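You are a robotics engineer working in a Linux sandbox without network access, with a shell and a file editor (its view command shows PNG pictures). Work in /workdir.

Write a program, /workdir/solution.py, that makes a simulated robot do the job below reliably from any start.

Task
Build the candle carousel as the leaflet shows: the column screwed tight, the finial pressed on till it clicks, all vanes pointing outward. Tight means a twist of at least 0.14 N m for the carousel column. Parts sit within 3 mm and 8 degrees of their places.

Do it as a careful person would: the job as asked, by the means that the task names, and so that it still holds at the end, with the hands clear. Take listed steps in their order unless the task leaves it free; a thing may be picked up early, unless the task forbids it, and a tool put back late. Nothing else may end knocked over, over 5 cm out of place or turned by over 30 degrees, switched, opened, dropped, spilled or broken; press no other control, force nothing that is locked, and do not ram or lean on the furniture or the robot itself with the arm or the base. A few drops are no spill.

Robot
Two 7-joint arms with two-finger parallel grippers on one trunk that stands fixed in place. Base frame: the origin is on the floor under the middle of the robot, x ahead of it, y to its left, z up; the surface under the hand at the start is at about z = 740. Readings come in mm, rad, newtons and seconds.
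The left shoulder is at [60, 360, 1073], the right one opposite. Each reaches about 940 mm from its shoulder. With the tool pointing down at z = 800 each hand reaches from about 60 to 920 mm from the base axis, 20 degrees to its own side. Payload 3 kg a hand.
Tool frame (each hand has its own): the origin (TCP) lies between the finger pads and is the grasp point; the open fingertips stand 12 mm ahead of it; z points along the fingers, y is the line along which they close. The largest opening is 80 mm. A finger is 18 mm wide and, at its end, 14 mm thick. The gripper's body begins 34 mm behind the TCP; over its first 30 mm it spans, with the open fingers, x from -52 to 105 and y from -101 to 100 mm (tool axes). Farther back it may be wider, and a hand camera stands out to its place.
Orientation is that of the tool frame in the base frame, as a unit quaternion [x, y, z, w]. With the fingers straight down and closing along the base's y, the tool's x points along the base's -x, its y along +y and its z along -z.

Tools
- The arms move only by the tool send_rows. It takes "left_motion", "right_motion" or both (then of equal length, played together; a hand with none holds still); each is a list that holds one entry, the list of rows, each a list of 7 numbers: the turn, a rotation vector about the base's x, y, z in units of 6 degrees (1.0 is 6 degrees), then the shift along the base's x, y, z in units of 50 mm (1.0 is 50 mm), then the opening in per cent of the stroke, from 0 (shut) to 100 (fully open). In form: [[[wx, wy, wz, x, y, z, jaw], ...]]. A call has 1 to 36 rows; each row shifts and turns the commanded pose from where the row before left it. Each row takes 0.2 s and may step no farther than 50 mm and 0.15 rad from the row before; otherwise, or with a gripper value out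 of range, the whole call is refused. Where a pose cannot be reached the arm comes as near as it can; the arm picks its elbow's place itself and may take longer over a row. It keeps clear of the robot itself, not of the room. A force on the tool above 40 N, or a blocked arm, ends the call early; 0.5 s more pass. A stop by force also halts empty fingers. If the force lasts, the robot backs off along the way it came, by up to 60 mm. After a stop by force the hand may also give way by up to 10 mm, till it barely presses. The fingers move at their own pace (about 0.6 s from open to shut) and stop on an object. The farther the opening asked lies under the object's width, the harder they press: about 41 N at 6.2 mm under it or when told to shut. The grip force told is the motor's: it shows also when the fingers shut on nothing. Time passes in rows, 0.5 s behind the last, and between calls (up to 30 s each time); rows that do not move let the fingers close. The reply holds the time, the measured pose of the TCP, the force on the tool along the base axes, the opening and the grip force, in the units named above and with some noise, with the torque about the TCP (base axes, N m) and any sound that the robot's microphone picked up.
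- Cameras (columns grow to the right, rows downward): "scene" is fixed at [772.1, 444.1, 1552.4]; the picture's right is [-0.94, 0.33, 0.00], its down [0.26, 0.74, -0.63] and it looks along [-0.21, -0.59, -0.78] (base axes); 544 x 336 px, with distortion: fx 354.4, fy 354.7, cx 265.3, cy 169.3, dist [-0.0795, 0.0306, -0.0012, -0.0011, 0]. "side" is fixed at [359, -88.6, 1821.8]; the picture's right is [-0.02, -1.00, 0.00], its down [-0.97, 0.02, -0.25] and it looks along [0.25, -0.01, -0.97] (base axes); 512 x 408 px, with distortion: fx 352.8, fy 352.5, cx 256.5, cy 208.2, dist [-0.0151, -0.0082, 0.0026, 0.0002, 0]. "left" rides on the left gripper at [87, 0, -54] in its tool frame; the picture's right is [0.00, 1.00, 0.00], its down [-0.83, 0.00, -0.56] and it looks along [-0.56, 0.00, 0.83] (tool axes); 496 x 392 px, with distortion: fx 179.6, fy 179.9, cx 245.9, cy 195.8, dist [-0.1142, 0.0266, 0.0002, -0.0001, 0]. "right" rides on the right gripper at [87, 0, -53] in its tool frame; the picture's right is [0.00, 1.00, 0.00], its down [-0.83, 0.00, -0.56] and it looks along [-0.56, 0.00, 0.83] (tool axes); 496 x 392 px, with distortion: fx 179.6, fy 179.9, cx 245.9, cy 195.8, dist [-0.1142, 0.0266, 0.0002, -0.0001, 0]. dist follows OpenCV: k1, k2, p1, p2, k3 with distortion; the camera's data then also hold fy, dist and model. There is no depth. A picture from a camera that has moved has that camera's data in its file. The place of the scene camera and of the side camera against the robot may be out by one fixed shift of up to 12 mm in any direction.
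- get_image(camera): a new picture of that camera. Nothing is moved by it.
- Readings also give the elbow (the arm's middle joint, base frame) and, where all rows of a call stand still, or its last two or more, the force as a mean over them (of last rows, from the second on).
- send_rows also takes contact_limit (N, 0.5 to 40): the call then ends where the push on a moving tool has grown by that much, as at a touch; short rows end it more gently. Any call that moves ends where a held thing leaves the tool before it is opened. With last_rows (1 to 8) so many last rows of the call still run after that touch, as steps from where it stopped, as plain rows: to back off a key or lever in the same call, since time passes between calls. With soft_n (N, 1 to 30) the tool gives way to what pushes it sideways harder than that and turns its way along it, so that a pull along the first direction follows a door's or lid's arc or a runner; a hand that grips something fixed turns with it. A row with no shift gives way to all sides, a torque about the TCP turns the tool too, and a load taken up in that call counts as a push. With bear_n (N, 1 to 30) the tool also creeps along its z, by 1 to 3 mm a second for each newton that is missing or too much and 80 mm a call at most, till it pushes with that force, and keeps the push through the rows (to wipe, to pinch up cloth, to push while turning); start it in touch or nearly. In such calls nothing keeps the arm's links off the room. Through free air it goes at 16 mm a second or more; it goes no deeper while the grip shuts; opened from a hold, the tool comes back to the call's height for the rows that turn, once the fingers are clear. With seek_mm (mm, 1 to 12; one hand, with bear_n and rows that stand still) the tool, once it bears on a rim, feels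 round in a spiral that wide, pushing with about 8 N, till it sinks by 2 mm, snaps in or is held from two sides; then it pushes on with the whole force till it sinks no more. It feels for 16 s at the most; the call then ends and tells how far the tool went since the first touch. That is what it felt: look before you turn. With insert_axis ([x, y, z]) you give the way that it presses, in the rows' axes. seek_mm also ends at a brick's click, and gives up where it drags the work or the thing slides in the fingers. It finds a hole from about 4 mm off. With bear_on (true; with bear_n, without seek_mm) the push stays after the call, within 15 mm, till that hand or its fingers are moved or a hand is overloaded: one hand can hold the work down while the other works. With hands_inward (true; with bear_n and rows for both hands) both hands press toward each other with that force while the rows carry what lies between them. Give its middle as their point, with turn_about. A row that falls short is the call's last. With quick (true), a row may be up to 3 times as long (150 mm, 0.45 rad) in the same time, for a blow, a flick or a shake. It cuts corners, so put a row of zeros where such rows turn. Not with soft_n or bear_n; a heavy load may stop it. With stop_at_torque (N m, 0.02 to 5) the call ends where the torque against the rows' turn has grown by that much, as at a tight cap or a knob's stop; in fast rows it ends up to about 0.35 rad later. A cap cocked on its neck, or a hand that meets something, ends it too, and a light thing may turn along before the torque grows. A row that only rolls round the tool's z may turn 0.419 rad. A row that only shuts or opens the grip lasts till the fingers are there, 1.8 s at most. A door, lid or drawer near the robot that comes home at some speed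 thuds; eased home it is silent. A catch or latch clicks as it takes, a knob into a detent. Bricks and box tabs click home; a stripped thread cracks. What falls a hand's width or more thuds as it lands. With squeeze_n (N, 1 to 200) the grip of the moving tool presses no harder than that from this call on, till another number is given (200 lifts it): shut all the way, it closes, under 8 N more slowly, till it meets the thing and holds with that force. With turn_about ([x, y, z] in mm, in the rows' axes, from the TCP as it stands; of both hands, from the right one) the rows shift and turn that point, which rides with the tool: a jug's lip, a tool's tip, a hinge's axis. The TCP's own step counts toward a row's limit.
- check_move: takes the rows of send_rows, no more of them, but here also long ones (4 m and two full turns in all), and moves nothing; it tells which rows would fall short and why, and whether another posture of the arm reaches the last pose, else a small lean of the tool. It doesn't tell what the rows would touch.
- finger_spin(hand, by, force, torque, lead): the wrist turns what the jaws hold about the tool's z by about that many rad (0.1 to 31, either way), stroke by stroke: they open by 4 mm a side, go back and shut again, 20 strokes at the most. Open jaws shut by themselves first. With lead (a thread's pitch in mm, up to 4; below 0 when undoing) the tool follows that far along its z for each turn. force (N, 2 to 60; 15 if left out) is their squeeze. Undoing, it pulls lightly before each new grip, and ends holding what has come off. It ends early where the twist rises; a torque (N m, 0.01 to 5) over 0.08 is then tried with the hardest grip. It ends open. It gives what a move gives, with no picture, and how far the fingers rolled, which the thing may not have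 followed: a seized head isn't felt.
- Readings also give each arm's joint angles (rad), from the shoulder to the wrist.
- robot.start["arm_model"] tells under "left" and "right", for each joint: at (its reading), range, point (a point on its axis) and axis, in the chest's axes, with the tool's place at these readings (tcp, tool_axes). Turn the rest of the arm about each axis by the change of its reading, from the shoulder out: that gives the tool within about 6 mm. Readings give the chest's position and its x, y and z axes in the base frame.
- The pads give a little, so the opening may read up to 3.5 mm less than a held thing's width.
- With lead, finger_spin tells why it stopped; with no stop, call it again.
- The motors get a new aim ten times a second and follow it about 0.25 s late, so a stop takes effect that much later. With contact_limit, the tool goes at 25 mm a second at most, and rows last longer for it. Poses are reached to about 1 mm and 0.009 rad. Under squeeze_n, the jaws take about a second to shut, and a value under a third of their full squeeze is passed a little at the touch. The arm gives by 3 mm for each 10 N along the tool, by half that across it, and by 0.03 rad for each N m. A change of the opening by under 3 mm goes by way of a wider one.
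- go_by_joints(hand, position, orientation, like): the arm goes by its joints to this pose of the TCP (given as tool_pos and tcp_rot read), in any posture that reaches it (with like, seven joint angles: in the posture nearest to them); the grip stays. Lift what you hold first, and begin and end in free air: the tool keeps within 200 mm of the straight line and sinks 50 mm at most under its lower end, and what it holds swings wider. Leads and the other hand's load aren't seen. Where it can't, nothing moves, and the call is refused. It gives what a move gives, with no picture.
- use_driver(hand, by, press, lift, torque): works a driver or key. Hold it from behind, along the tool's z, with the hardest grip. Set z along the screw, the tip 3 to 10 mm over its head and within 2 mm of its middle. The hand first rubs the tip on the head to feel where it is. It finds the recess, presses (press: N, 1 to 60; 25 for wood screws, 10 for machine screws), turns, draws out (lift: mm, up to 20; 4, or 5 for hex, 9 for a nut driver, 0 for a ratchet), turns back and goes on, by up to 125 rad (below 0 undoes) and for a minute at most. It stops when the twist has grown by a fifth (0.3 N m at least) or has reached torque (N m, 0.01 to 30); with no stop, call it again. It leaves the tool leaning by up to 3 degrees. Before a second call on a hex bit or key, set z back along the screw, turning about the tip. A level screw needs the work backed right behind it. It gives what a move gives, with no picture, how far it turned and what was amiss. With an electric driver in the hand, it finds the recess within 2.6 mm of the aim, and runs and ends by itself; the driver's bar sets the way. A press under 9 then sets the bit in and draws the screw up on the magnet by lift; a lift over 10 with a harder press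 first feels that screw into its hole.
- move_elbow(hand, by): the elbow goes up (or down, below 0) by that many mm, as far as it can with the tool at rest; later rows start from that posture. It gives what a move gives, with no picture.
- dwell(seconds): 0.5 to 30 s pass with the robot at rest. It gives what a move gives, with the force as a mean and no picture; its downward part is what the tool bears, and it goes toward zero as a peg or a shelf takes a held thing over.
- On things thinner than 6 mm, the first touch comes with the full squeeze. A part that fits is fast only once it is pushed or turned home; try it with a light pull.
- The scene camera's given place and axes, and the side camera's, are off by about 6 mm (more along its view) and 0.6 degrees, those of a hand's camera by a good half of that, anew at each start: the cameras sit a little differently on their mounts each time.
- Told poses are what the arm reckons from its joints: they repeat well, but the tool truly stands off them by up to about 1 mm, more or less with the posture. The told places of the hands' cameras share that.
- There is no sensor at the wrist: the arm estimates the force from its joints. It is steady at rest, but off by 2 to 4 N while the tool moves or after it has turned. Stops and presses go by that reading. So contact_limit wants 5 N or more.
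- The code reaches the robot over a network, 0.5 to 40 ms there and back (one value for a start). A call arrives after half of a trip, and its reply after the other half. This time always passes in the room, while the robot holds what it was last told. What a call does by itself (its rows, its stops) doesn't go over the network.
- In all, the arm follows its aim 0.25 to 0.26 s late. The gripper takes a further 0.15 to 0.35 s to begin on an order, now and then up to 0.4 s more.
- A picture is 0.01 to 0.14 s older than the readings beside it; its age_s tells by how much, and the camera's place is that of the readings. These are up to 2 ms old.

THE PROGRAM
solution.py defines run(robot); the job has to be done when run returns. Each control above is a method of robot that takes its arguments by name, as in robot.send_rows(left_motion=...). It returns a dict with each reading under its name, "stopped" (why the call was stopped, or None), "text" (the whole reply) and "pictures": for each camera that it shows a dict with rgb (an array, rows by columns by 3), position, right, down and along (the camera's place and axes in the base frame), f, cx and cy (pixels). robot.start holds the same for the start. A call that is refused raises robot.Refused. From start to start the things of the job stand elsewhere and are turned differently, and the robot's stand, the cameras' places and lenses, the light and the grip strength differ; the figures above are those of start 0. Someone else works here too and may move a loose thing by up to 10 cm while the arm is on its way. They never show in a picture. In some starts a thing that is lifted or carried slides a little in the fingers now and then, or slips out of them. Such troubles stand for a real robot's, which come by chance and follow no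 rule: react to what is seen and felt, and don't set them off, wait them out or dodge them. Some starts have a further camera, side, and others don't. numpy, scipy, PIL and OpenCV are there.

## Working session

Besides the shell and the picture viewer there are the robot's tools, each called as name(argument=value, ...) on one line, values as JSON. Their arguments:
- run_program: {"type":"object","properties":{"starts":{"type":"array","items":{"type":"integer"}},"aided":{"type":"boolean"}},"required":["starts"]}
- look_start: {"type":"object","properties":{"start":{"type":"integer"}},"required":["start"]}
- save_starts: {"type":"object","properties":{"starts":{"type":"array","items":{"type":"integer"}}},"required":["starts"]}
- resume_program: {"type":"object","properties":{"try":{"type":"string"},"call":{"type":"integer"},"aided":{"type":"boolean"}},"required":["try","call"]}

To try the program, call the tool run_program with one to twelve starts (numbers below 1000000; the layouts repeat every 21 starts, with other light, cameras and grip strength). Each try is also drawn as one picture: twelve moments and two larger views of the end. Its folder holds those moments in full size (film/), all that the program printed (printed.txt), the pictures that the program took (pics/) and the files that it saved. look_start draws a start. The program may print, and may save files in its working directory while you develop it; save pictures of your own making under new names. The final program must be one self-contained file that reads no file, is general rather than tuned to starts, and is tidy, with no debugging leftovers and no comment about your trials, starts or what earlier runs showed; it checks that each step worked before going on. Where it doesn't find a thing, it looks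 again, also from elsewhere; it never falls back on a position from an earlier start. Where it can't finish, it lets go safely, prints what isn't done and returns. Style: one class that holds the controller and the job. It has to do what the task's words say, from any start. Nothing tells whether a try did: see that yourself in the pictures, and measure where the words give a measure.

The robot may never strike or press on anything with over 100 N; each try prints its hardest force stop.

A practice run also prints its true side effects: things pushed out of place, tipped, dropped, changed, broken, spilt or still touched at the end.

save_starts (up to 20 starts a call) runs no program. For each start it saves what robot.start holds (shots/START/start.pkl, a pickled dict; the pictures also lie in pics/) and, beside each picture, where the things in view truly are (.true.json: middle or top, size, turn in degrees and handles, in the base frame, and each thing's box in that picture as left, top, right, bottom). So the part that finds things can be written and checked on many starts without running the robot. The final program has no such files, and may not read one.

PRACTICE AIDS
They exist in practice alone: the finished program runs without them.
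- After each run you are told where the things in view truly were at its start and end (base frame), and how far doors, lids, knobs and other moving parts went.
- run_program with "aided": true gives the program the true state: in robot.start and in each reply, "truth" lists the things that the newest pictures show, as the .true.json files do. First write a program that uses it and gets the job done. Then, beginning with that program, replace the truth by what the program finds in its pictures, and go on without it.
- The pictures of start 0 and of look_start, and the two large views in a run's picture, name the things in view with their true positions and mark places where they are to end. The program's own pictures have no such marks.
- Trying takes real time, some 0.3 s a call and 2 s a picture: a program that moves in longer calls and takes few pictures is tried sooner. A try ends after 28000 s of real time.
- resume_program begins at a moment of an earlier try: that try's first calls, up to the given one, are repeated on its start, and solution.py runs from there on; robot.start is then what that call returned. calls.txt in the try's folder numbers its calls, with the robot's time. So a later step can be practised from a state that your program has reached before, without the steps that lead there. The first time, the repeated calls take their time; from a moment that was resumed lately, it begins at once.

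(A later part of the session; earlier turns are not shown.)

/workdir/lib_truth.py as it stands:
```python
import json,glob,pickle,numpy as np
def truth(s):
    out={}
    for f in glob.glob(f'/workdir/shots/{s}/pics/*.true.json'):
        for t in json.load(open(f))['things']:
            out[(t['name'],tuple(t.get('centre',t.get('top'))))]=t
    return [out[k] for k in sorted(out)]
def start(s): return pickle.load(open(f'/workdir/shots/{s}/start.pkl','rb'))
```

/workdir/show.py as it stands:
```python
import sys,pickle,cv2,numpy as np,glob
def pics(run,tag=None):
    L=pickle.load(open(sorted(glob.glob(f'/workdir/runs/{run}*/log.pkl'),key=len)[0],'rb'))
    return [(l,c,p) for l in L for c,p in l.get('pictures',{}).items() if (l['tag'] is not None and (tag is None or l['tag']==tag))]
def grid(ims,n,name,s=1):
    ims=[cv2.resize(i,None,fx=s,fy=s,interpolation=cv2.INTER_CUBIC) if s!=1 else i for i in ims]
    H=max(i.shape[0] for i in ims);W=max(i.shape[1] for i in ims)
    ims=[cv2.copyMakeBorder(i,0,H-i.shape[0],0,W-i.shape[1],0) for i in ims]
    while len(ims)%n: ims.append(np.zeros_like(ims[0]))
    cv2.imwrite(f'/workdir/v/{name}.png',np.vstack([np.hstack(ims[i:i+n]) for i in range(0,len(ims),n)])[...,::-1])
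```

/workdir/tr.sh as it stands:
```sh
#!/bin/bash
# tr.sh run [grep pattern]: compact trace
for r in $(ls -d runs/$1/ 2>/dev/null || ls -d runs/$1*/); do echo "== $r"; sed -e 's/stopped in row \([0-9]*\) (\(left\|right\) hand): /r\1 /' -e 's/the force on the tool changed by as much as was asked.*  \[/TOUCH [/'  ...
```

```bash
cd /workdir && cat src/20_vision*
```

```text
    # ------------------------------------------------------------------ vision

    def develop(self, hand, picture):
        """A picture with its camera's true place and with what may stand in its way."""
        axes = np.transpose([picture[key] for key in ("right", "down", "along")])
        tool = self.pose(hand)
        tool[:3, :3] = Rotation.from_matrix(axes @ CAMERA_MOUNT[:3, :3].T).as_matrix()
        other = OTHER[hand]
        blinds = [(tool, solid(box(*part.T), 100)) for part in gripper(self.opening(hand))[:5]]
        blinds += [(self.pose(other), solid(box(*part.T), 100)) for part in gripper(self.opening(other))]
        rgb = np.float32(picture["rgb"] / 255)
        return Record(hand=hand, rgb=rgb, tints=tints(rgb), tool=tool, blinds=blinds,
                      pose=tool @ self.camera[hand], dist=picture["dist"],
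                      focal=np.array([picture["f"], picture["fy"]]), centre=np.array([picture["cx"], picture["cy"]]))

    def look(self, hand):
        return self.develop(hand, self.call("get_image", camera=hand)["pictures"][hand])

    def calibrate(self, hand, view):
        """Find how the camera sits on its mount from where it sees the hand's own dark pads."""
        half = self.opening(hand) / 2
        sides = np.array([[1, 1, 1], [1, -1, 1]])[:, None]
        on = [(9, 7.5, -3), (9, 7.5, 2), (9, 7.5, 8), (9, 3, 8), (-6, 3, -4.5), (-6, 7, -4.5), (0, 7, -4.5)]
        beside = [(9, 11, -3), (9, 11, 2), (9, 11, 8), (9, 4, 13), (9, 7, 13), (-10, 4, -6.5), (-10, 7, -6.5)]
        trials = box(np.arange(-8, 9), np.arange(-8, 9), np.arange(-12, 13, 2))
        light = np.log(cv2.GaussianBlur(view.rgb.mean(2), (0, 0), 1) + 0.04)
        dark, bright = (sample(light, project(view, apply(view.tool, trials[:, None] + (
            (points + half * Y) * sides).reshape(-1, 3)))).mean(1) for points in (on, beside))
        edges = [((x, y, z), Y, X, X) for x, z in ((7.3, 11), (-9, -5.08)) for y in np.linspace(3.5, 7, 5)]
        edges += [((9, 9.3, z), Z, X, X) for z in np.linspace(-3, 7, 10)]
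        edges = np.array(edges, float) + [half * Y, 0 * Y, 0 * Y, 0 * Y]
        edges = np.concatenate([edges, edges * [1, -1, 1]])
        pads = Record(contrast="table", solids=[], edges=edges, owner=np.zeros(len(edges)),
                      tinted=np.zeros(len(edges), bool), middle=np.zeros(3), fold=1)
        seen = Record(kind=pads, pose=view.tool @ shift(trials[np.argmax(bright - dark)]))
        self.fit(seen, [Record(**{**vars(view), "blinds": []})], [9, 9, 9, 1e-5, 1e-5, 1e-5], (3, 2, 1.5, 1.5))
        self.camera[hand] = shift(-apply(inverse(view.tool), seen.pose[:3, 3])) @ self.camera[hand]

    def square_cameras(self, views, things):
        """Turn each camera about its pads until all views agree on where the things stand."""
        slopes, errors = [np.eye(6) * 60], [np.zeros(6)]
        for thing in things:
            pose, rows = thing.pose, []
            for view in views:
                self.fit(thing, [view], RESTING, (4, 2, 1.5))
                middle = apply(thing.pose, thing.kind.middle)
                ray = middle - view.pose[:3, 3]
                if self.judge(thing, [view]).score > 0.6 and unit(ray)[2] < -0.6:
                    swing = np.cross(view.tool[:3, :3].T, middle - view.tool[:3, 3])
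                    swing = (swing - swing[:, 2:] * ray / ray[2])[:, :2].T
                    rows.append(np.c_[swing * (view.hand == "left"), swing * (view.hand == "right"), -middle[:2]])
                thing.pose = pose
            if rows:
                rows = np.vstack(rows - np.mean(rows, axis=0))
                slopes.append(rows[:, :6])
                errors.append(rows[:, 6])
        slopes, errors = np.vstack(slopes), np.concatenate(errors)
        turns = least_squares(lambda x: slopes @ x / 400 - errors, np.zeros(6), loss="soft_l1", f_scale=0.5).x / 400
        for hand, rotation in zip(HANDS, turns.reshape(2, 3)):
            self.camera[hand] = turn(rotation) @ self.camera[hand]
        for view in views:
            view.pose = view.tool @ self.camera[view.hand]

    def blinds(self, view, ignored):
        return view.blinds + [(thing.pose, part) for thing in self.things if thing is not ignored
                              for part in thing.kind.solids]

    def in_sight(self, view, points, ignored=None):
        pixels = project(view, points)
        seen = np.all((pixels > 4) & (pixels < np.array(view.rgb.shape[1::-1]) - 5), 1)
        for pose, part in self.blinds(view, ignored):
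            if seen.any():
                back = inverse(pose)
                seen[seen] = ~screened(apply(back, view.pose[:3, 3]), apply(back, points[seen]), part, 0.5)
        return seen

    def edges(self, thing, view):
        """The thing's edges that the view shows, with normals in the picture that point outward."""
        kind, eye = thing.kind, apply(inverse(thing.pose), view.pose[:3, 3])
        points, tangents, first, second = np.moveaxis(kind.edges, 1, 0)
        rays = unit(eye - points)
        facing = np.sum(rays * first, 1), np.sum(rays * second, 1)
        outline = facing[0] * facing[1] <= 0
        sharp = (np.sum(first * second, 1) < 0.6) | (kind.owner >= len(kind.solids))
        shown = outline | (sharp & (np.minimum(*facing) > 0.2))
        for i, part in enumerate(kind.solids):
            others = shown & (kind.owner != i)
            shown[others] = ~screened(eye, points[others] + 0.3 * rays[others], part, -0.1)
            if i in kind.owner[kind.tinted]:
                outline[others] &= ~screened(eye, points[others] - 200 * rays[others], part, -0.1)
        outline &= kind.tinted
        expected = np.sum(shown & outline)
        shown[shown] = self.in_sight(view, apply(thing.pose, points[shown] + 2 * rays[shown]), thing)
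        outward = np.cross(tangents, rays)
        tangents = tangents * np.where(np.sum(outward * (first + second), 1) < 0, -1, 1)[:, None]
        points, ahead = apply(thing.pose, points[shown]), apply(thing.pose, (points + 0.1 * tangents)[shown])
        pixels = project(view, points)
        normals = unit(project(view, ahead) - pixels)[:, ::-1] * [-1, 1]
        return Record(points=points, pixels=pixels, normals=normals, outline=outline[shown], expected=expected,
                      marked=kind.owner[shown] >= len(kind.solids))

    def fit(self, thing, views, slack, reaches=(6, 6, 3, 3, 1.5, 1.5), axes=np.eye(3)):
        """Move a thing's pose until its edges lie on those of the pictures.

        slack tells how far it may shift along and turn about each of the axes.
        """
        scale = np.kron(np.eye(2), axes) * slack
        gone, across = np.zeros(6), thing.pose[:3, 1]
        for reach in reaches:
            middle = apply(thing.pose, thing.kind.middle)
            rows = [np.zeros((0, 7))]
            for view in views:
                edges = self.edges(thing, view)
                if len(edges.points):
                    offset, contrast = strongest_edges(view, edges, reach, thing.kind.contrast)
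                    moved = project(view, edges.points[:, None] + 0.1 * np.eye(3)) - edges.pixels[:, None]
                    slope = 10 * np.sum(moved * edges.normals[:, None], 2)
                    slope = np.c_[slope, np.cross(edges.points - middle, slope)] @ scale
                    rows.append(np.c_[slope, offset][contrast > 0.08])
            slopes, offsets, step = np.vstack(rows)[:, :6], np.vstack(rows)[:, 6], np.zeros(6)
            for width in (reach, reach / 2, reach / 3, reach / 4, reach / 4):
                weights = 1 / (width ** 2 + (offsets - slopes @ step) ** 2) / 4
                step = np.linalg.solve(slopes.T @ (slopes * weights[:, None]) + np.eye(6),
                                       slopes.T @ (weights * offsets) - gone)
            gone += step
            move, rotation = (scale @ step).reshape(2, 3)
            thing.pose = shift(middle + move) @ turn(rotation) @ shift(-middle) @ thing.pose
        if thing.kind.fold == 0:
            thing.pose = frame(thing.pose[:3, 3], thing.pose[:3, 2], across)

    def judge(self, thing, views):
        """How well the pictures bear a pose out: by colour, by edges, and by the marks alone."""
        colour, edge, marked, expected = [], [], [], []
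        for view in views:
            edges = self.edges(thing, view)
            expected.append(edges.expected)
            if len(edges.points):
                pixels, normals = edges.pixels[edges.outline], edges.normals[edges.outline]
                tint = view.tints[thing.kind.contrast]
                colour += list(ramp(sample(tint, pixels - 1.2 * normals) - sample(tint, pixels + 2.2 * normals), 0, 1))
                offset, contrast = strongest_edges(view, edges, 1.5, thing.kind.contrast)
                found = ramp(contrast, 0.04, 0.2) * (1 - ramp(np.abs(offset), 0.3, 1.2))
                edge += list(found[edges.outline])
                marked += list(found[edges.marked])
        count = max(len(colour), 0.5 * max(expected), 1)
        return Record(colour=sum(colour) / count, edge=sum(edge) / count, marks=sum(marked) / max(len(marked), 10),
                      score=(sum(colour) + sum(edge)) / count / 2)

    def covered(self, view, things=()):
        """The pixels taken up by the hands and by the given things."""
        mask = np.zeros(view.rgb.shape[:2], np.uint8)
        for pose, part in view.blinds + [(thing.pose, part) for thing in things for part in thing.kind.solids]:
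            points = part.corners
            if len(points) == 8:
                points = np.linspace(points[:, None], points[None], 17).reshape(-1, 3)
            points = apply(pose, points)
            points = points[unit(points - view.pose[:3, 3]) @ view.pose[:3, 2] > 0.3]
            if len(points) > 2:
                cv2.fillConvexPoly(mask, cv2.convexHull(np.int32(project(view, points) * 8)), 1, shift=3)
        return cv2.dilate(mask, np.ones((3, 3), np.uint8)) > 0

    def beyond_table(self, view):
        """The pixels whose rays miss the table."""
        height, width = view.rgb.shape[:2]
        spots = onto_level(view, box(np.arange(4, height, 8), np.arange(4, width, 8), [0])[:, 1::-1], TABLE)
        missed = KDTree(self.table).query(spots)[0].reshape(len(range(4, height, 8)), -1) > 10
        return cv2.resize(np.float32(missed), (width, height)) > 0.5

    def misfit(self, kind, poses, fields):
        """A rough cost for many poses: the corners should lie in the colour, the outermost on its border."""
        points = np.einsum("nij,kj->nki", poses[:, :3, :3], kind.core) + poses[:, None, :3, 3]
        total = np.maximum(0, TABLE - 2 - points[..., 2].min(1)) / 5
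        for view, field in fields:
            pixels = project(view, points).astype(np.float32)
            outside, inside, hidden = np.moveaxis(sample(field, pixels, 1.0), -1, 0)
            extreme = np.argmax(pixels @ COMPASS, 1)
            loose = np.take_along_axis((inside + outside) * (1 - hidden), extreme, 1).mean(1)
            total = total + ((outside - 0.7) * (1 - hidden)).mean(1) + loose
        return total

    def clues(self, kind, views, area, tumbled):
        """Where unexplained colour of a kind may stand in the area, and each view's distances to its borders."""
        rest = np.mean([apply(rest, kind.middle)[2] for rest in kind.rests])
        heights = TABLE + (np.arange(6, 190, 6) if tumbled else np.array([rest]))
        fields, seeds = [], [np.zeros((0, 3))]
        for view in views:
            alike = [thing for thing in self.things if thing.kind.tint == kind.tint or thing.kind is LEAFLET]
            hidden = self.covered(view, alike) | self.beyond_table(view)
            mask = (view.tints[kind.tint] > 0.5) & ~hidden
            mask &= ~(self.covered(view, self.loose(BASE)) & (view.tints["brown"] > 0.1))
            pixels = np.argwhere(cv2.blur(np.float32(mask), (3, 3)) > 0.6)[::2, ::-1]
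            if not len(pixels):
                continue
            spots = np.vstack([onto_level(view, pixels, height) for height in heights])
            seeds.append(spots[area(spots)])
            if len(seeds[-1]):
                size = 0.15 * kind.size * view.focal[0] / np.median(norm(seeds[-1] - view.pose[:3, 3]))
                outside, inside = (np.minimum(cv2.distanceTransform(np.uint8(side), cv2.DIST_L2, 3) / size, 1)
                                   for side in (~(mask | hidden), mask))
                fields.append((view, np.dstack([outside, inside, np.float32(hidden)])))
        seeds = thin(np.vstack(seeds), kind.size / (12 if tumbled else 6))
        if tumbled and len(seeds):
            outside, _, hidden = np.moveaxis([sample(field, project(view, seeds), 1.0) for view, field in fields], -1, 0)
            seeds = seeds[(np.sum((outside < 0.1) & (hidden < 0.5), 0) > 1) & (np.max(outside * (1 - hidden), 0) < 0.4)]
        return seeds, fields

    def discover(self, kind, views, area, tumbled, misses):
        """A new thing of a kind where area(points) holds, or None. Unless tumbled, it rests on the table.

        Poor matches are added to misses, and their places aren't tried again.
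        """
        seeds, fields = self.clues(kind, views, area, tumbled)
        for _ in range(12 - len(misses)):
            for miss in misses:
                seeds = seeds[norm(seeds[:, :2] - miss.seed[:2]) > kind.size / 3]
            if not len(seeds):
                break
            thing = self.best_match(kind, seeds, fields, tumbled)
            middle = apply(thing.pose, kind.middle)
            known = any(norm(apply(other.pose, kind.middle) - middle) < 10 for other in self.things if other.kind is kind)
            if known or not area(middle) or apply(thing.pose, kind.corners)[:, 2].min() < TABLE - 4:
                thing.score = 0.0
            if thing.score > PLAUSIBLE:
                return thing
            misses.append(thing)
        return None

    def best_match(self, kind, seeds, fields, tumbled):
        """Try many poses about the most promising seed, improve them by chance steps, and fit the best."""
        if tumbled:
            places = seeds[self.random.integers(len(seeds), size=6000)]
            poses = np.tile(np.eye(4), (len(places), 1, 1))
            poses[:, :3, :3] = Rotation.random(len(places), self.random).as_matrix()
            poses[:, :3, 3] = places - poses[:, :3, :3] @ kind.middle
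        else:
            rests = np.array([turn(Z * yaw) @ rest for rest in kind.rests
                              for yaw in (deg(np.arange(0, 360, 20)) if kind.fold in (1, 2) else [0])])
            rests[:, :2, 3] = -(rests[:, :2, :3] @ kind.middle)
            places = np.repeat(seeds * [1, 1, 0] + TABLE * Z, len(rests), 0)
            poses = np.tile(rests, (len(seeds), 1, 1))
            poses[:, :3, 3] += places
        costs = self.misfit(kind, poses, fields)
        first = np.argmin(costs)
        guess = apply(poses[first], kind.core)
        fields = sorted(fields, key=lambda pair: (sample(pair[1], project(pair[0], guess), 1.0)[:, 2].mean() - 1)
                        / norm(pair[0].pose[:3, 3] - places[first]))[:4]
        near = norm(places - places[first]) < 0.5 * kind.size
        poses = poses[near][np.argsort(costs[near])[:240]]
        freedom = np.ones(6) if tumbled else np.array([1, 1, 0, 0, 0, 1.0])
        poses = self.climb(lambda trials: self.misfit(kind, trials, fields), poses, kind.middle,
                           freedom * np.repeat([0.05 * kind.size, 0.25], 3), 2 if tumbled else 1)
        views, matches = [view for view, _ in fields], []
        for pose in poses:
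            if len(matches) < 4 and all(apart(kind, pose, match.first) > 0.12 * kind.size for match in matches):
                match = Record(kind=kind, pose=pose, first=pose, seed=places[first], tumbled=tumbled)
                self.fit(match, views, FREE if tumbled else RESTING, (4, 3, 2, 1.5))
                match.score = self.judge(match, views).score
                matches.append(match)
        best = max(matches, key=lambda match: match.score)
        self.try_reversed(best, views, FREE if tumbled else RESTING)
        return self.steadied(best, views) if tumbled else best

    def steadied(self, match, views):
        """A tumbled match, laid in one of its kind's ways of resting if that fits nearly as well."""
        kind, middle, matches = match.kind, apply(match.pose, match.kind.middle), [(0, match)]
        for rest in kind.rests:
            attitude = turn(Z * heading(match.pose[:3, 0])) @ rest
            for on_table in (True, False) if kind.fold != 1 else (True,):
                pose = shift((middle - apply(attitude, kind.middle)) * [1, 1, not on_table] + on_table * TABLE * Z) @ attitude
                if apart(kind, pose, match.pose) < (0.1 if kind is VANE else 0.5) * kind.size:
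                    level = Record(**{**vars(match), "pose": pose, "tumbled": not on_table})
                    self.fit(level, views, RESTING if on_table else UPRIGHT, (4, 3, 2, 1.5))
                    level.score = self.judge(level, views).score
                    matches.append((0.03 if kind is VANE else 0.05 + 0.04 * on_table, level))
        return max(matches, key=lambda pair: pair[0] + pair[1].score)[1]

    def try_reversed(self, thing, views, slack):
        """A vane looks much the same with tenon and top exchanged; turn it over if that fits better."""
        if thing.kind is not VANE or (thing.pose[2, 2] > 0.99 and slack is not FREE):
            return False
        pose, score = thing.pose, self.judge(thing, views).score
        thing.pose = pose @ shift(0, 0, 48) @ turn(X * np.pi)
        self.fit(thing, views, slack, (4, 3, 2, 1.5))
        other = self.judge(thing, views).score
        if other > score and apply(thing.pose, VANE.corners)[:, 2].min() > TABLE - 4:
            thing.score = other
            return True
        thing.pose = pose
        return False

    def climb(self, cost, poses, pivot, stride, effort):
        """Lower the cost of poses by ever smaller chance steps, dropping the worse ones; the best come first."""
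        for keep, size in ((240, 1), (120, 0.8), (60, 0.6), (40, 0.45), (24, 0.3), (16, 0.2), (16, 0.1)):
            poses = poses[np.argsort(cost(poses))[:keep]]
            for _ in range(effort):
                steps = self.random.normal(size=(len(poses), 720 * effort // keep, 6)) * size * stride
                steps[:, 0] = 0
                trials, steps = np.repeat(poses, steps.shape[1], 0), steps.reshape(-1, 6)
                trials[:, :3, 3] += trials[:, :3, :3] @ pivot + steps[:, :3]
                trials[:, :3, :3] = Rotation.from_rotvec(steps[:, 3:]).as_matrix() @ trials[:, :3, :3]
                trials[:, :3, 3] -= trials[:, :3, :3] @ pivot
                best = np.argmin(cost(trials).reshape(len(poses), -1), 1)
                poses = trials.reshape(len(poses), -1, 4, 4)[np.arange(len(poses)), best]
        return poses[np.argsort(cost(poses))]

    def find_leaflet(self, views):
        """Find the standing leaflet by what is printed on it."""
        layers = [np.dstack([cv2.GaussianBlur(view.rgb.mean(2), (0, 0), 1), np.float32(~self.covered(view))])
                  for view in views]

        def cost(poses, step):
            spots = box(np.arange(8, 292, step), np.arange(-200, 201, step), [0])
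            depth = (1 - norm((spots[:, None, :2] - PRINTS[:, :2]) / PRINTS[:, 2:4])) * PRINTS[:, 2:4].min(1)
            darkness = np.max(ramp(depth, -step / 2, step / 2) * PRINTS[:, 4], 1)
            points = np.einsum("nij,kj->nki", poses[:, :3, :3], apply(SHEET, spots)) + poses[:, None, :3, 3]
            total = 0
            for view, layer in zip(views, layers):
                light, seen = np.moveaxis(sample(layer, project(view, points)), -1, 0)
                count = seen.sum(1, keepdims=True) + 1e-3
                one, other = (seen * (x - np.sum(seen * x, 1, keepdims=True) / count) for x in (light, darkness))
                total = total + np.sum(one * other, 1) / (norm(one) * norm(other) + 1) * seen.mean(1)
            return total

        poses = np.array([shift(x, y, TABLE) @ turn(Z * yaw) for x, y, yaw in
                          box(np.arange(600, 1050, 18), np.arange(-600, 300, 18), deg([-8, 0, 8]))])
        poses = poses[np.argsort(cost(poses, 18))[:20]]
        pose = self.climb(lambda trials: cost(trials, 9), poses, np.zeros(3), [10, 10, 0, 0, 0, 0.06], 1)[0]
        return Record(kind=LEAFLET, pose=pose, score=1.0)


    def map_table(self, views):
        """Note the table's extent; returns points in all that stands on it, where no view sees through to the table."""
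        grid = box(np.arange(200, 1100, 10), np.arange(-900, 700, 10), TABLE + np.array([0, 10, 30, 50, 70]))
        grid, votes = grid.reshape(90, 160, 5, 3), 0
        for view in views:
            table = cv2.morphologyEx(view.tints["table"], cv2.MORPH_OPEN, np.ones((11, 11), np.uint8))
            free = np.float32(~self.covered(view))
            votes = votes + sample(np.dstack([table * free, free]), project(view, grid))
        clear, seen = np.moveaxis(votes, -1, 0)
        _, labels = cv2.connectedComponents(np.uint8(clear[..., 0] > 0.5 * seen[..., 0] + 0.1))
        cells = np.argwhere(labels == np.argmax(np.bincount(labels[labels > 0])))
        table = cv2.fillConvexPoly(np.zeros(labels.shape, np.uint8), cv2.convexHull(np.int32(cells[:, ::-1])), 1)
        table = cv2.erode(table, np.ones((5, 5), np.uint8), borderValue=0) > 0
        self.table = grid[table, 0]
        filled = np.logical_and.accumulate((clear < 0.5) & (seen > 1.5), axis=2) & table[..., None]
        return grid[:, :, 1:][filled[..., 1:]]
```

```bash
cd /workdir && ./tr.sh 022_start13 . 190 | awk '$1>=840' | head -60; ./tr.sh 022_start14 . 190 | awk '$1>=810 && $1<=960'; cat dv.py
```

```text
== runs/022_start13/
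 840 1081 hold left 0.82 op 1.8 off [-0.4 -0. -0.2] [-0. -0.4 -0. ] err [0.2 0. -0.2] tilt 45/45
 840 1081 take right vane[380 89 834] ('top', 0.0, 1, 0)1.0
 847 1086 locate vane 3 0.84/0.91 moved [-0.6 2.4 -1.5] err [-0.5 2.6 -1.8] tilt 43/45
 851 1091 locate vane 4 0.81/0.71 moved [-0.1 -0.7 0.6] err [-0.5 1.8 -1.2] tilt 44/45
 855 1098 insert right vane
 863 1106 hold right 0.63 op 11.4 off [-0.3 -0.1 1. ] [0. 1.9 -0. ] err [-1.3 0.1 -1.3] tilt 2/2
 863 1106 locate hub 3 0.79/0.70 moved [-0.8 0.4 -0. ] err [-1.1 -0.2 -0.2] tilt 1/1
 863 1106 locate hub 3 0.80/0.70 moved [0. 0. -0.] err [-1.1 -0.2 -0.2] tilt 1/1
 866 1110 settled [-0.2 0. 0. ]
 867 1113 pressed True short [-0. 0.3 2.9] z 881.4 F [-1.1, 0.6, 1.1]
 868 1113 hold right 0.05 op 11.4 off [-0.3 -0.1 1. ] [0. 1.9 -0. ] err [-0.8 0.4 -1.2] tilt 1/0
 868 1113 index_hub right vane
 872 1119 confirm right vane
 877 1122 locate hub 2 0.69/0.73 moved [0.5 0.3 -0. ] err [-0.6 0.1 -0.2] tilt 0/0
 877 1122 locate vane 2 0.81/0.88 moved [-2. -4.2 -0.2] err [-0.4 -0. 0.6] tilt 3/3
 877 1122 SETBACK the vane doesn't sit in its place
 877 1122 find_carousel
 877 1122 search base[573 -145 752]
 882 1128 -> base[573 -144 752] 2 0.86 err [-0.6 0.3 -0.4] tilt 0/0
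 882 1128 locate base 2 0.88/0.91 moved [0.2 0.1 -0. ] err [-0.4 0.5 -0.4] tilt 0/0
 882 1128 locate hub 2 0.63/0.50 moved [-0.5 -1.8 -0. ] err [-0.5 0. -0.3] tilt 1/0
 882 1128 mount vane
 882 1128 search vane[517 -118 903]
 886 1150 -> vane[516 -118 902] 2 T 0.88 err [-1. 0.1 -0. ] tilt 3/3
 886 1150 regrip vane[516 -118 902]
 886 1150 SETBACK no hand gets at the vane
 886 1150 mount vane
 886 1150 regrip vane[516 -118 902]
 886 1150 SETBACK no hand gets at the vane
 886 1150 mount vane
 886 1150 regrip vane[516 -118 902]
 886 1150 SETBACK no hand gets at the vane
 886 1150 mount vane
 886 1150 regrip vane[516 -118 902]
 886 1150 SETBACK no hand gets at the vane
 886 1150 mount vane
 886 1150 regrip vane[516 -118 902]
 886 1150 SETBACK no hand gets at the vane
 886 1150 mount vane
 886 1150 regrip vane[516 -118 902]
 886 1150 SETBACK no hand gets at the vane
 886 1150 mount vane
 886 1150 regrip vane[516 -118 902]
 886 1150 SETBACK no hand gets at the vane
 886 1150 mount vane
 886 1150 regrip vane[516 -118 902]
 886 1150 SETBACK no hand gets at the vane
 887 1155 end, wall 1664
 816 1047 locate vane 3 0.85/0.90 moved [0.1 0.3 1. ] err [0.6 0.6 0.8] tilt 45/45
 820 1052 locate vane 4 0.85/0.76 moved [0.1 0. 0. ] err [0.7 0.5 0.8] tilt 45/45
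 824 1059 insert right vane
 832 1068 hold right 0.71 op 11.4 off [0.2 -0.1 0.8] [0. 0.2 -0.1] err [0.1 -0.1 1. ] tilt 2/2
 832 1068 locate hub 3 0.78/0.84 moved [0.1 0. -0.1] err [0.7 0.2 0.5] tilt 1/1
 832 1068 locate hub 3 0.78/0.74 moved [-0. -0. -0.1] err [0.7 0.2 0.4] tilt 1/1
 837 1074 settled [-0.5 0.1 0.3]
 838 1077 pressed True short [-0.1 0.6 3.5] z 883.2 F [0.3, 0.2, 0.9]
 839 1077 hold right 0.00 op 11.4 off [0.2 -0.1 0.8] [0. 0.2 -0.1] err [-0.1 -0.1 0.8] tilt 1/2
 839 1077 index_hub right vane
 843 1083 confirm right vane
 848 1086 locate hub 2 0.68/0.72 moved [-0.6 0. -0. ] err [0. 0.2 0.4] tilt 0/0
 848 1086 locate vane 2 0.68/0.77 moved [0.7 7.7 -0.1] err [0.3 -0.9 2.6] tilt 3/4
 848 1086 SETBACK the vane doesn't sit in its place
 848 1086 find_carousel
 848 1086 search base[509 -170 752]
 853 1093 -> base[510 -169 752] 2 0.99 err [0.7 0.9 -0.1] tilt 1/0
 853 1093 locate base 2 0.99/0.99 moved [-0. -0. 0.] err [0.6 0.9 -0.1] tilt 1/0
 853 1093 locate hub 2 0.61/0.67 moved [-0.7 -0.1 -0.1] err [0.2 0.4 0.3] tilt 0/0
 853 1093 mount vane
 853 1093 search vane[447 -160 904]
 857 1111 -> vane[447 -159 901] 2 T 0.93 err [-0.2 0.1 0.3] tilt 4/4
 857 1111 take right vane[447 -159 901] ('top', 0.0, 1, 0)2.2
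 864 1116 locate vane 3 0.95/0.58 moved [-0.3 -0.1 0. ] err [-0.5 0.1 0.3] tilt 4/4
 868 1121 MISSED vane 4 0.93/0.29 moved [0. 0. 0.] err [-0.5 0.1 0.3] tilt 4/4
 874 1124 locate vane 3 0.95/0.64 moved [-0.1 0.1 0. ] err [-0.6 0.1 0.3] tilt 4/4
 878 1129 MISSED vane 4 0.93/0.29 moved [0. 0. 0.] err [-0.6 0.1 0.3] tilt 4/4
 879 1130 SETBACK the fingers don't get round the vane
 882 1134 mount vane
 882 1134 search vane[446 -159 901]
 886 1139 -> vane[447 -159 901] 2 T 0.87 err [-0.1 0.1 0.2] tilt 4/4
 886 1139 take right vane[447 -159 901] ('top', 0.0, 1, 0)2.5
 893 1146 locate vane 3 0.95/0.70 moved [-0.4 0.1 0.2] err [-0.5 0.2 0.5] tilt 4/4
 897 1151 MISSED vane 4 0.92/0.23 moved [0. 0. 0.] err [-0.5 0.2 0.5] tilt 4/4
 903 1154 locate vane 3 0.94/0.60 moved [-0.1 -0. -0.2] err [-0.6 0.2 0.3] tilt 4/4
 907 1159 MISSED vane 4 0.93/0.27 moved [0. 0. 0.] err [-0.6 0.2 0.3] tilt 4/4
 908 1160 SETBACK the fingers don't get round the vane
 911 1164 mount vane
 911 1164 search vane[446 -159 901]
 915 1169 -> vane[447 -159 901] 2 T 0.87 err [-0.2 0.2 -0.1] tilt 4/4
 916 1172 take left vane[447 -159 901] ('blade', 0.0, -1, 0)2.3
 924 1182 locate vane 3 0.74/0.67 moved [-0.3 0.7 0.5] err [-0.5 0.9 0.5] tilt 4/4
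 928 1186 locate vane 4 0.68/0.55 moved [-0. -0.3 -0.1] err [-0.5 0.6 0.4] tilt 3/4
 930 1190 pass_on left top
 934 1199 hold left 0.84 op 1.6 off [-0.7 -0. 0.2] [-0.1 0.4 -0. ] err [-0.2 0.2 0.9] tilt 45/45
 934 1199 take right vane[380 109 869] ('top', 0.0, 1, 0)2.5
 942 1207 locate vane 3 0.82/0.88 moved [1. 1.1 -0.6] err [0.5 1.5 0.3] tilt 44/45
 946 1212 locate vane 4 0.85/0.77 moved [0.1 -0.8 0.6] err [0.7 0.7 0.9] tilt 45/45
 950 1219 insert right vane
 958 1229 hold right 0.73 op 11.4 off [-0.4 -0.1 0.7] [0.1 0.9 -0.1] err [0.1 -0.3 0.4] tilt 1/1
 958 1229 MISSED hub 3 0.03/0.05 moved [0. 0. 0.] err [176.2 -372.6 141.3] tilt 0/0
 958 1229 MISSED hub 3 0.03/0.05 moved [0. 0. 0.] err [176.2 -372.6 141.3] tilt 0/0
 958 1229 SETBACK the hub isn't where it was
 959 1232 put_down right
"""dev viewer: state-restoring access to logged pictures"""
import sys,importlib
exec(open('/workdir/core.py').read()+open('/workdir/dev2.py').read().split('class Dev')[0])
import glob
from show import grid
from lib_truth import truth,start
np.set_printoptions(precision=2, suppress=True, linewidth=170)
def rundir(run): return sorted(glob.glob(f'/workdir/runs/{run}*/log.pkl'),key=len)[0][:-8]
_L={}
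def load(run):
    if run not in _L:
        _L[run]=pickle.load(open(rundir(run)+'/log.pkl','rb')); now={}
        for i,l in enumerate(_L[run]): now=_L[run][i]={**now,**l}
        files=sorted(glob.glob(rundir(run)+'/pics/*.png'),key=lambda f:int(f.split('/')[-1].split('_')[0]))
        for l,f in zip([l for l in _L[run] if l['pictures']][::-1],files[::-1]): l['file']=f
    return _L[run]
def at(run,n):
    """controller with the state at picture call n (or the last picture before)"""
    L=load(run); S=pickle.load(open(rundir(run)+'/snaps.pkl','rb'))
    k=max([k for k in S if k<=n] or [min(S)]); st=loads(S[k])
    l=[l for l in L if l['n']<=n and l['state']]; now=[l for l in L if l['n']<=n][-1]
    c=Carousel(Record(start={**now,'arm_model':st['model']},Refused=KeyError)); vars(c).update(st)
    if l and l[-1]['n']>k: vars(c).update(loads(l[-1]['state']))
    return c
def view(c,run,n):
    l=[l for l in load(run) if l['n']==n][0]; now=c.now; c.now={**now,**l}; (h,p),=l['pictures'].items(); p={**p,'rgb':cv2.imread(l['file'])[...,::-1]}; v=c.develop(h,p); v.log=l; c.now=now; return v
def pictures(run,a=0,b=9999): return [(l['n'],l['tag']) for l in load(run) if l['pictures'] and a<=l['n']<=b]
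def draw(c,v,things,box=None,s=1,pad=15,marks=True):
    E=[c.edges(t,v) for t in things]; uv=np.vstack([e.pixels for e in E]+[np.zeros((0,2))]); ol=np.concatenate([e.outline for e in E]+[np.zeros(0,bool)])
    if box is None: box=[0,0,496,392]
    elif isinstance(box,int):
        m=np.clip(project(v,apply(things[0].pose,things[0].kind.middle)),box,[496-box,392-box]).astype(int); box=[*(m-box),*(m+box)]
    im=cv2.resize(np.uint8(v.rgb*255)[box[1]:box[3],box[0]:box[2]],None,fx=s,fy=s,interpolation=cv2.INTER_CUBIC)
    if marks:
      for p,o in zip((uv-box[:2]+.5)*s-.5,ol): cv2.circle(im,tuple(np.round(p*16).astype(int).tolist()),9 if s<2 else 13,(0,255,0) if o else (255,0,255),-1,cv2.LINE_AA,4)
    return im
def near(c,kind,p): return min([t for t in c.things if t.kind is kind],key=lambda t:norm(t.pose[:2,3]-p[:2]))
def err(t,T):
    p=apply(t.pose,CENTRE[t.kind.name]); C=[x for x in T if x['name']==NAMES.get(t.kind.name)]
    if not C: return p,None
    x=min(C,key=lambda x:norm(p-x['centre'])); return p-x['centre'],x
```

```bash
cd /workdir && ./tr.sh 022_start9 . 190 | awk '$1>=160 && $1<=260'; ./tr.sh 022_start12 . 190 | awk '$1>=128 && $1<=240'
```

```text
 160 226 take left tealight[634 -5 758] ('top', 0.0, 1, 0)0.8
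 163 231 locate tealight 1 0.89/0.89 moved [0.3 -0. -0. ] err [0.7 -1.1 0.3] tilt 0/0
 167 235 locate tealight 2 0.75/0.61 moved [0. 0.1 -0. ] err [0.8 -1.1 0.3] tilt 0/0
 169 239 insert left tealight
 177 244 hold left 0.79 op 36.8 off [0.2 0.1 -0.2] [-0. -1.6 0. ] err [0.9 -1.3 -0.2] tilt 1/1
 177 244 locate holder 3 0.91/0.87 moved [-0.8 -1.1 0.1] err [0.5 -1.6 0.2] tilt 1/0
 180 248 settled [-0.2 -0.1 -0.2]
 181 250 pressed True short [0.5 -0. 5.7] z 767.4 F [0.3, 0.7, 0.1]
 182 250 hold left 0.95 op 36.8 off [0.1 0.1 -0.2] [0. -1.6 -0. ] err [0.8 -0.5 -0.2] tilt 1/2
 182 250 confirm left tealight
 187 253 locate base 2 0.89/0.87 moved [-0.5 -1.2 0.2] err [0.5 -1.2 -0.2] tilt 0/0
 187 253 locate tealight 2 0.93/0.93 moved [1.1 2.5 0.1] err [0.7 -2.1 -0.6] tilt 1/0
 187 253 SETBACK the tealight doesn't sit in its place
 187 253 find_carousel
 187 253 search base[588 -151 752]
 192 263 -> base[588 -150 752] 2 0.96 err [1.1 0.1 -0.2] tilt 0/0
 192 263 locate base 2 0.96/0.97 moved [0. 0. 0.] err [1.1 0.1 -0.2] tilt 0/0
 192 263 locate holder 2 0.65/0.45 moved [0.3 1.4 -0. ] err [0.8 -1. 0.3] tilt 1/0
 192 263 mount tealight
 192 263 search tealight[559 -100 780]
 196 272 -> tealight[559 -99 782] 2 T 0.98 err [0.9 -0.6 0.8] tilt 0/0
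 196 272 mount tealight
 197 276 take left tealight[726 15 758] ('top', 0.0, 1, 0)0.8
 200 282 locate tealight 1 0.94/0.94 moved [0.2 -0.6 -0. ] err [0.9 -1.4 0.4] tilt 0/0
 204 286 locate tealight 2 0.83/0.74 moved [0.2 0.1 -0. ] err [1. -1.3 0.4] tilt 0/0
 206 289 insert left tealight
 214 294 hold left 0.85 op 36.9 off [0.1 0. 0.3] [-0. -1.8 0. ] err [0. -0.6 0.4] tilt 1/1
 214 294 locate holder 3 0.86/0.92 moved [-1.2 -0.8 0. ] err [-0.6 -1.4 0.4] tilt 1/0
 217 298 settled [-0.3 0. 0.7]
 218 300 pressed True short [0.5 0.3 5.7] z 767.7 F [0.5, -0.2, 0.3]
 219 300 hold left 0.94 op 36.9 off [0.1 0. 0.2] [-0. -1.8 0. ] err [0.8 -1.1 0.1] tilt 1/2
 219 300 confirm left tealight
 224 304 locate base 2 0.96/0.97 moved [-1.3 -0.9 0.1] err [-0.1 -0.7 -0.1] tilt 0/0
 224 304 locate tealight 2 0.95/0.96 moved [2. 1.9 0.1] err [0. -1.2 -0.3] tilt 1/0
 224 304 SETBACK the tealight doesn't sit in its place
 224 304 find_carousel
 224 304 search base[587 -151 752]
 230 316 -> base[588 -150 752] 2 0.96 err [1.2 0.1 -0.1] tilt 0/0
 230 316 locate base 2 0.96/0.96 moved [0.1 0. -0. ] err [1.3 0.1 -0.2] tilt 0/0
 230 316 MISSED holder 2 0.23/0.23 moved [0. 0. 0.] err [0.6 -2.4 0.5] tilt 1/0
 230 316 mount holder
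 230 316 search holder[558 -201 766]
 237 332 -> holder[560 -200 760] 3 T 0.78 err [3. -0.8 -6.1] tilt 28/0
 237 332 set_aside holder[560 -200 760]
 237 332 SETBACK no hand gets at a holder
 237 332 find_carousel
 237 332 search base[588 -150 752]
 241 340 -> base[588 -150 752] 2 0.90 err [0.9 0.5 -0.1] tilt 0/0
 241 340 locate base 2 0.89/0.94 moved [-0. 0. 0.] err [0.9 0.5 -0.1] tilt 0/0
 241 340 mount holder
 241 340 search holder[560 -200 760]
 249 358 -> holder[559 -201 757] 4 T 0.73 err [1.7 -2.4 -8.9] tilt 146/0
 249 358 set_aside holder[559 -201 757]
 249 358 SETBACK no hand gets at a holder
 249 358 mount holder
 249 358 search holder[559 -201 757]
 256 377 -> holder[559 -201 759] 3 T 0.72 err [2.2 -1.7 -7.2] tilt 33/0
 256 377 set_aside holder[559 -201 759]
 256 377 SETBACK no hand gets at a holder
 256 377 mount holder
 256 377 search holder[559 -201 759]
 131 185 locate tealight 1 0.76/0.76 moved [0.6 0.4 -0. ] err [0.1 -0.1 0.5] tilt 0/0
 135 190 locate tealight 2 0.68/0.62 moved [0. 0. 0.1] err [0.1 -0.1 0.5] tilt 0/0
 137 193 insert right tealight
 145 199 hold right 0.69 op 36.6 off [-0. 0. 0.2] [0. -0. -0.] err [0.6 0.4 -0.3] tilt 0/0
 145 199 locate holder 3 0.74/0.73 moved [-1.1 -1.5 0. ] err [0.4 -0.6 -0.5] tilt 0/0
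 149 204 settled [0.4 0.1 -0.5]
 150 206 pressed True short [0.4 0.4 5.6] z 766.6 F [0.5, 0.5, 0.6]
 151 206 hold right 0.73 op 36.6 off [0. 0.1 0.2] [0.1 0.1 -0. ] err [-0.1 -0.2 0.1] tilt 0/0
 151 206 confirm right tealight
 156 210 locate base 2 0.89/0.86 moved [-1. -1.2 0.1] err [0.5 -0.3 -0.8] tilt 0/0
 156 210 locate tealight 2 0.91/0.97 moved [1.8 2.1 0.1] err [1.1 -0.6 -1.2] tilt 1/0
 156 210 SETBACK the tealight doesn't sit in its place
 156 210 find_carousel
 156 210 search base[653 -123 751]
 160 217 -> base[652 -123 751] 2 0.91 err [0.3 -0.3 -0.7] tilt 0/0
 160 217 locate base 2 0.91/0.94 moved [-0. -0. 0.1] err [0.3 -0.3 -0.7] tilt 0/0
 160 217 MISSED holder 2 0.58/0.41 moved [0. 0. 0.] err [-0.8 -2.9 -0.3] tilt 0/0
 160 217 mount holder
 160 217 search holder[709 -127 766]
 170 244 -> holder[711 -125 769] 4 T 0.70 err [0.9 -1.2 2.7] tilt 0/0
 170 244 take right holder[711 -125 769] ('top', 0.0, 1, 0)0.5
 177 252 locate holder 3 0.62/0.43 moved [-0.8 -0.1 -3.9] err [0. -1.3 -1.2] tilt 0/0
 181 257 MISSED holder 4 0.61/0.29 moved [0. 0. 0.] err [0. -1.3 -1.2] tilt 0/0
 187 260 MISSED holder 3 0.63/0.43 moved [0. 0. 0.] err [0. -1.3 -1.2] tilt 0/0
 187 260 SETBACK the holder isn't where it was
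 189 263 find_carousel
 189 263 search base[652 -123 751]
 193 268 -> base[652 -123 751] 2 0.91 err [0.2 -0.2 -0.6] tilt 0/0
 193 268 locate base 2 0.91/0.93 moved [-0. 0. 0.] err [0.2 -0.2 -0.6] tilt 0/0
 193 268 mount holder
 193 268 search holder[710 -125 765]
 201 287 -> holder[711 -126 769] 4 T 0.70 err [0.6 -1.8 3. ] tilt 0/0
 201 287 take right holder[711 -126 769] ('top', 0.0, 1, 0)0.2
 208 295 MISSED holder 3 0.55/0.54 moved [0. 0. 0.] err [0.6 -1.8 3. ] tilt 0/0
 208 295 SETBACK the holder isn't where it was
 210 297 mount holder
 210 297 search holder[711 -126 769]
 218 310 -> holder[710 -124 763] 4 T 0.70 err [-0.4 0. -2.4] tilt 0/0
 218 310 mount tealight
 218 310 search tealight[711 -125 780]
 222 315 -> tealight[710 -124 781] 2 T 0.99 err [0.1 -0.3 0.4] tilt 0/0
 222 315 mount tealight
 222 315 take right tealight[815 -12 758] ('top', 0.0, 1, -14)3.2
 225 322 locate tealight 1 0.66/0.66 moved [1.1 0.6 -0. ] err [-0.2 -0.2 0.5] tilt 0/0
 229 327 locate tealight 2 0.67/0.69 moved [0.1 0. 0. ] err [-0.1 -0.2 0.5] tilt 0/0
 231 330 insert right tealight
 239 337 hold right 0.49 op 36.6 off [0.4 -0. -0.3] [-0. 0.1 -0. ] err [0.9 -0.3 0.5] tilt 1/1
 239 337 locate holder 3 0.78/0.89 moved [0.3 -0.7 0. ] err [-0.5 -0.3 0. ] tilt 1/0
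```

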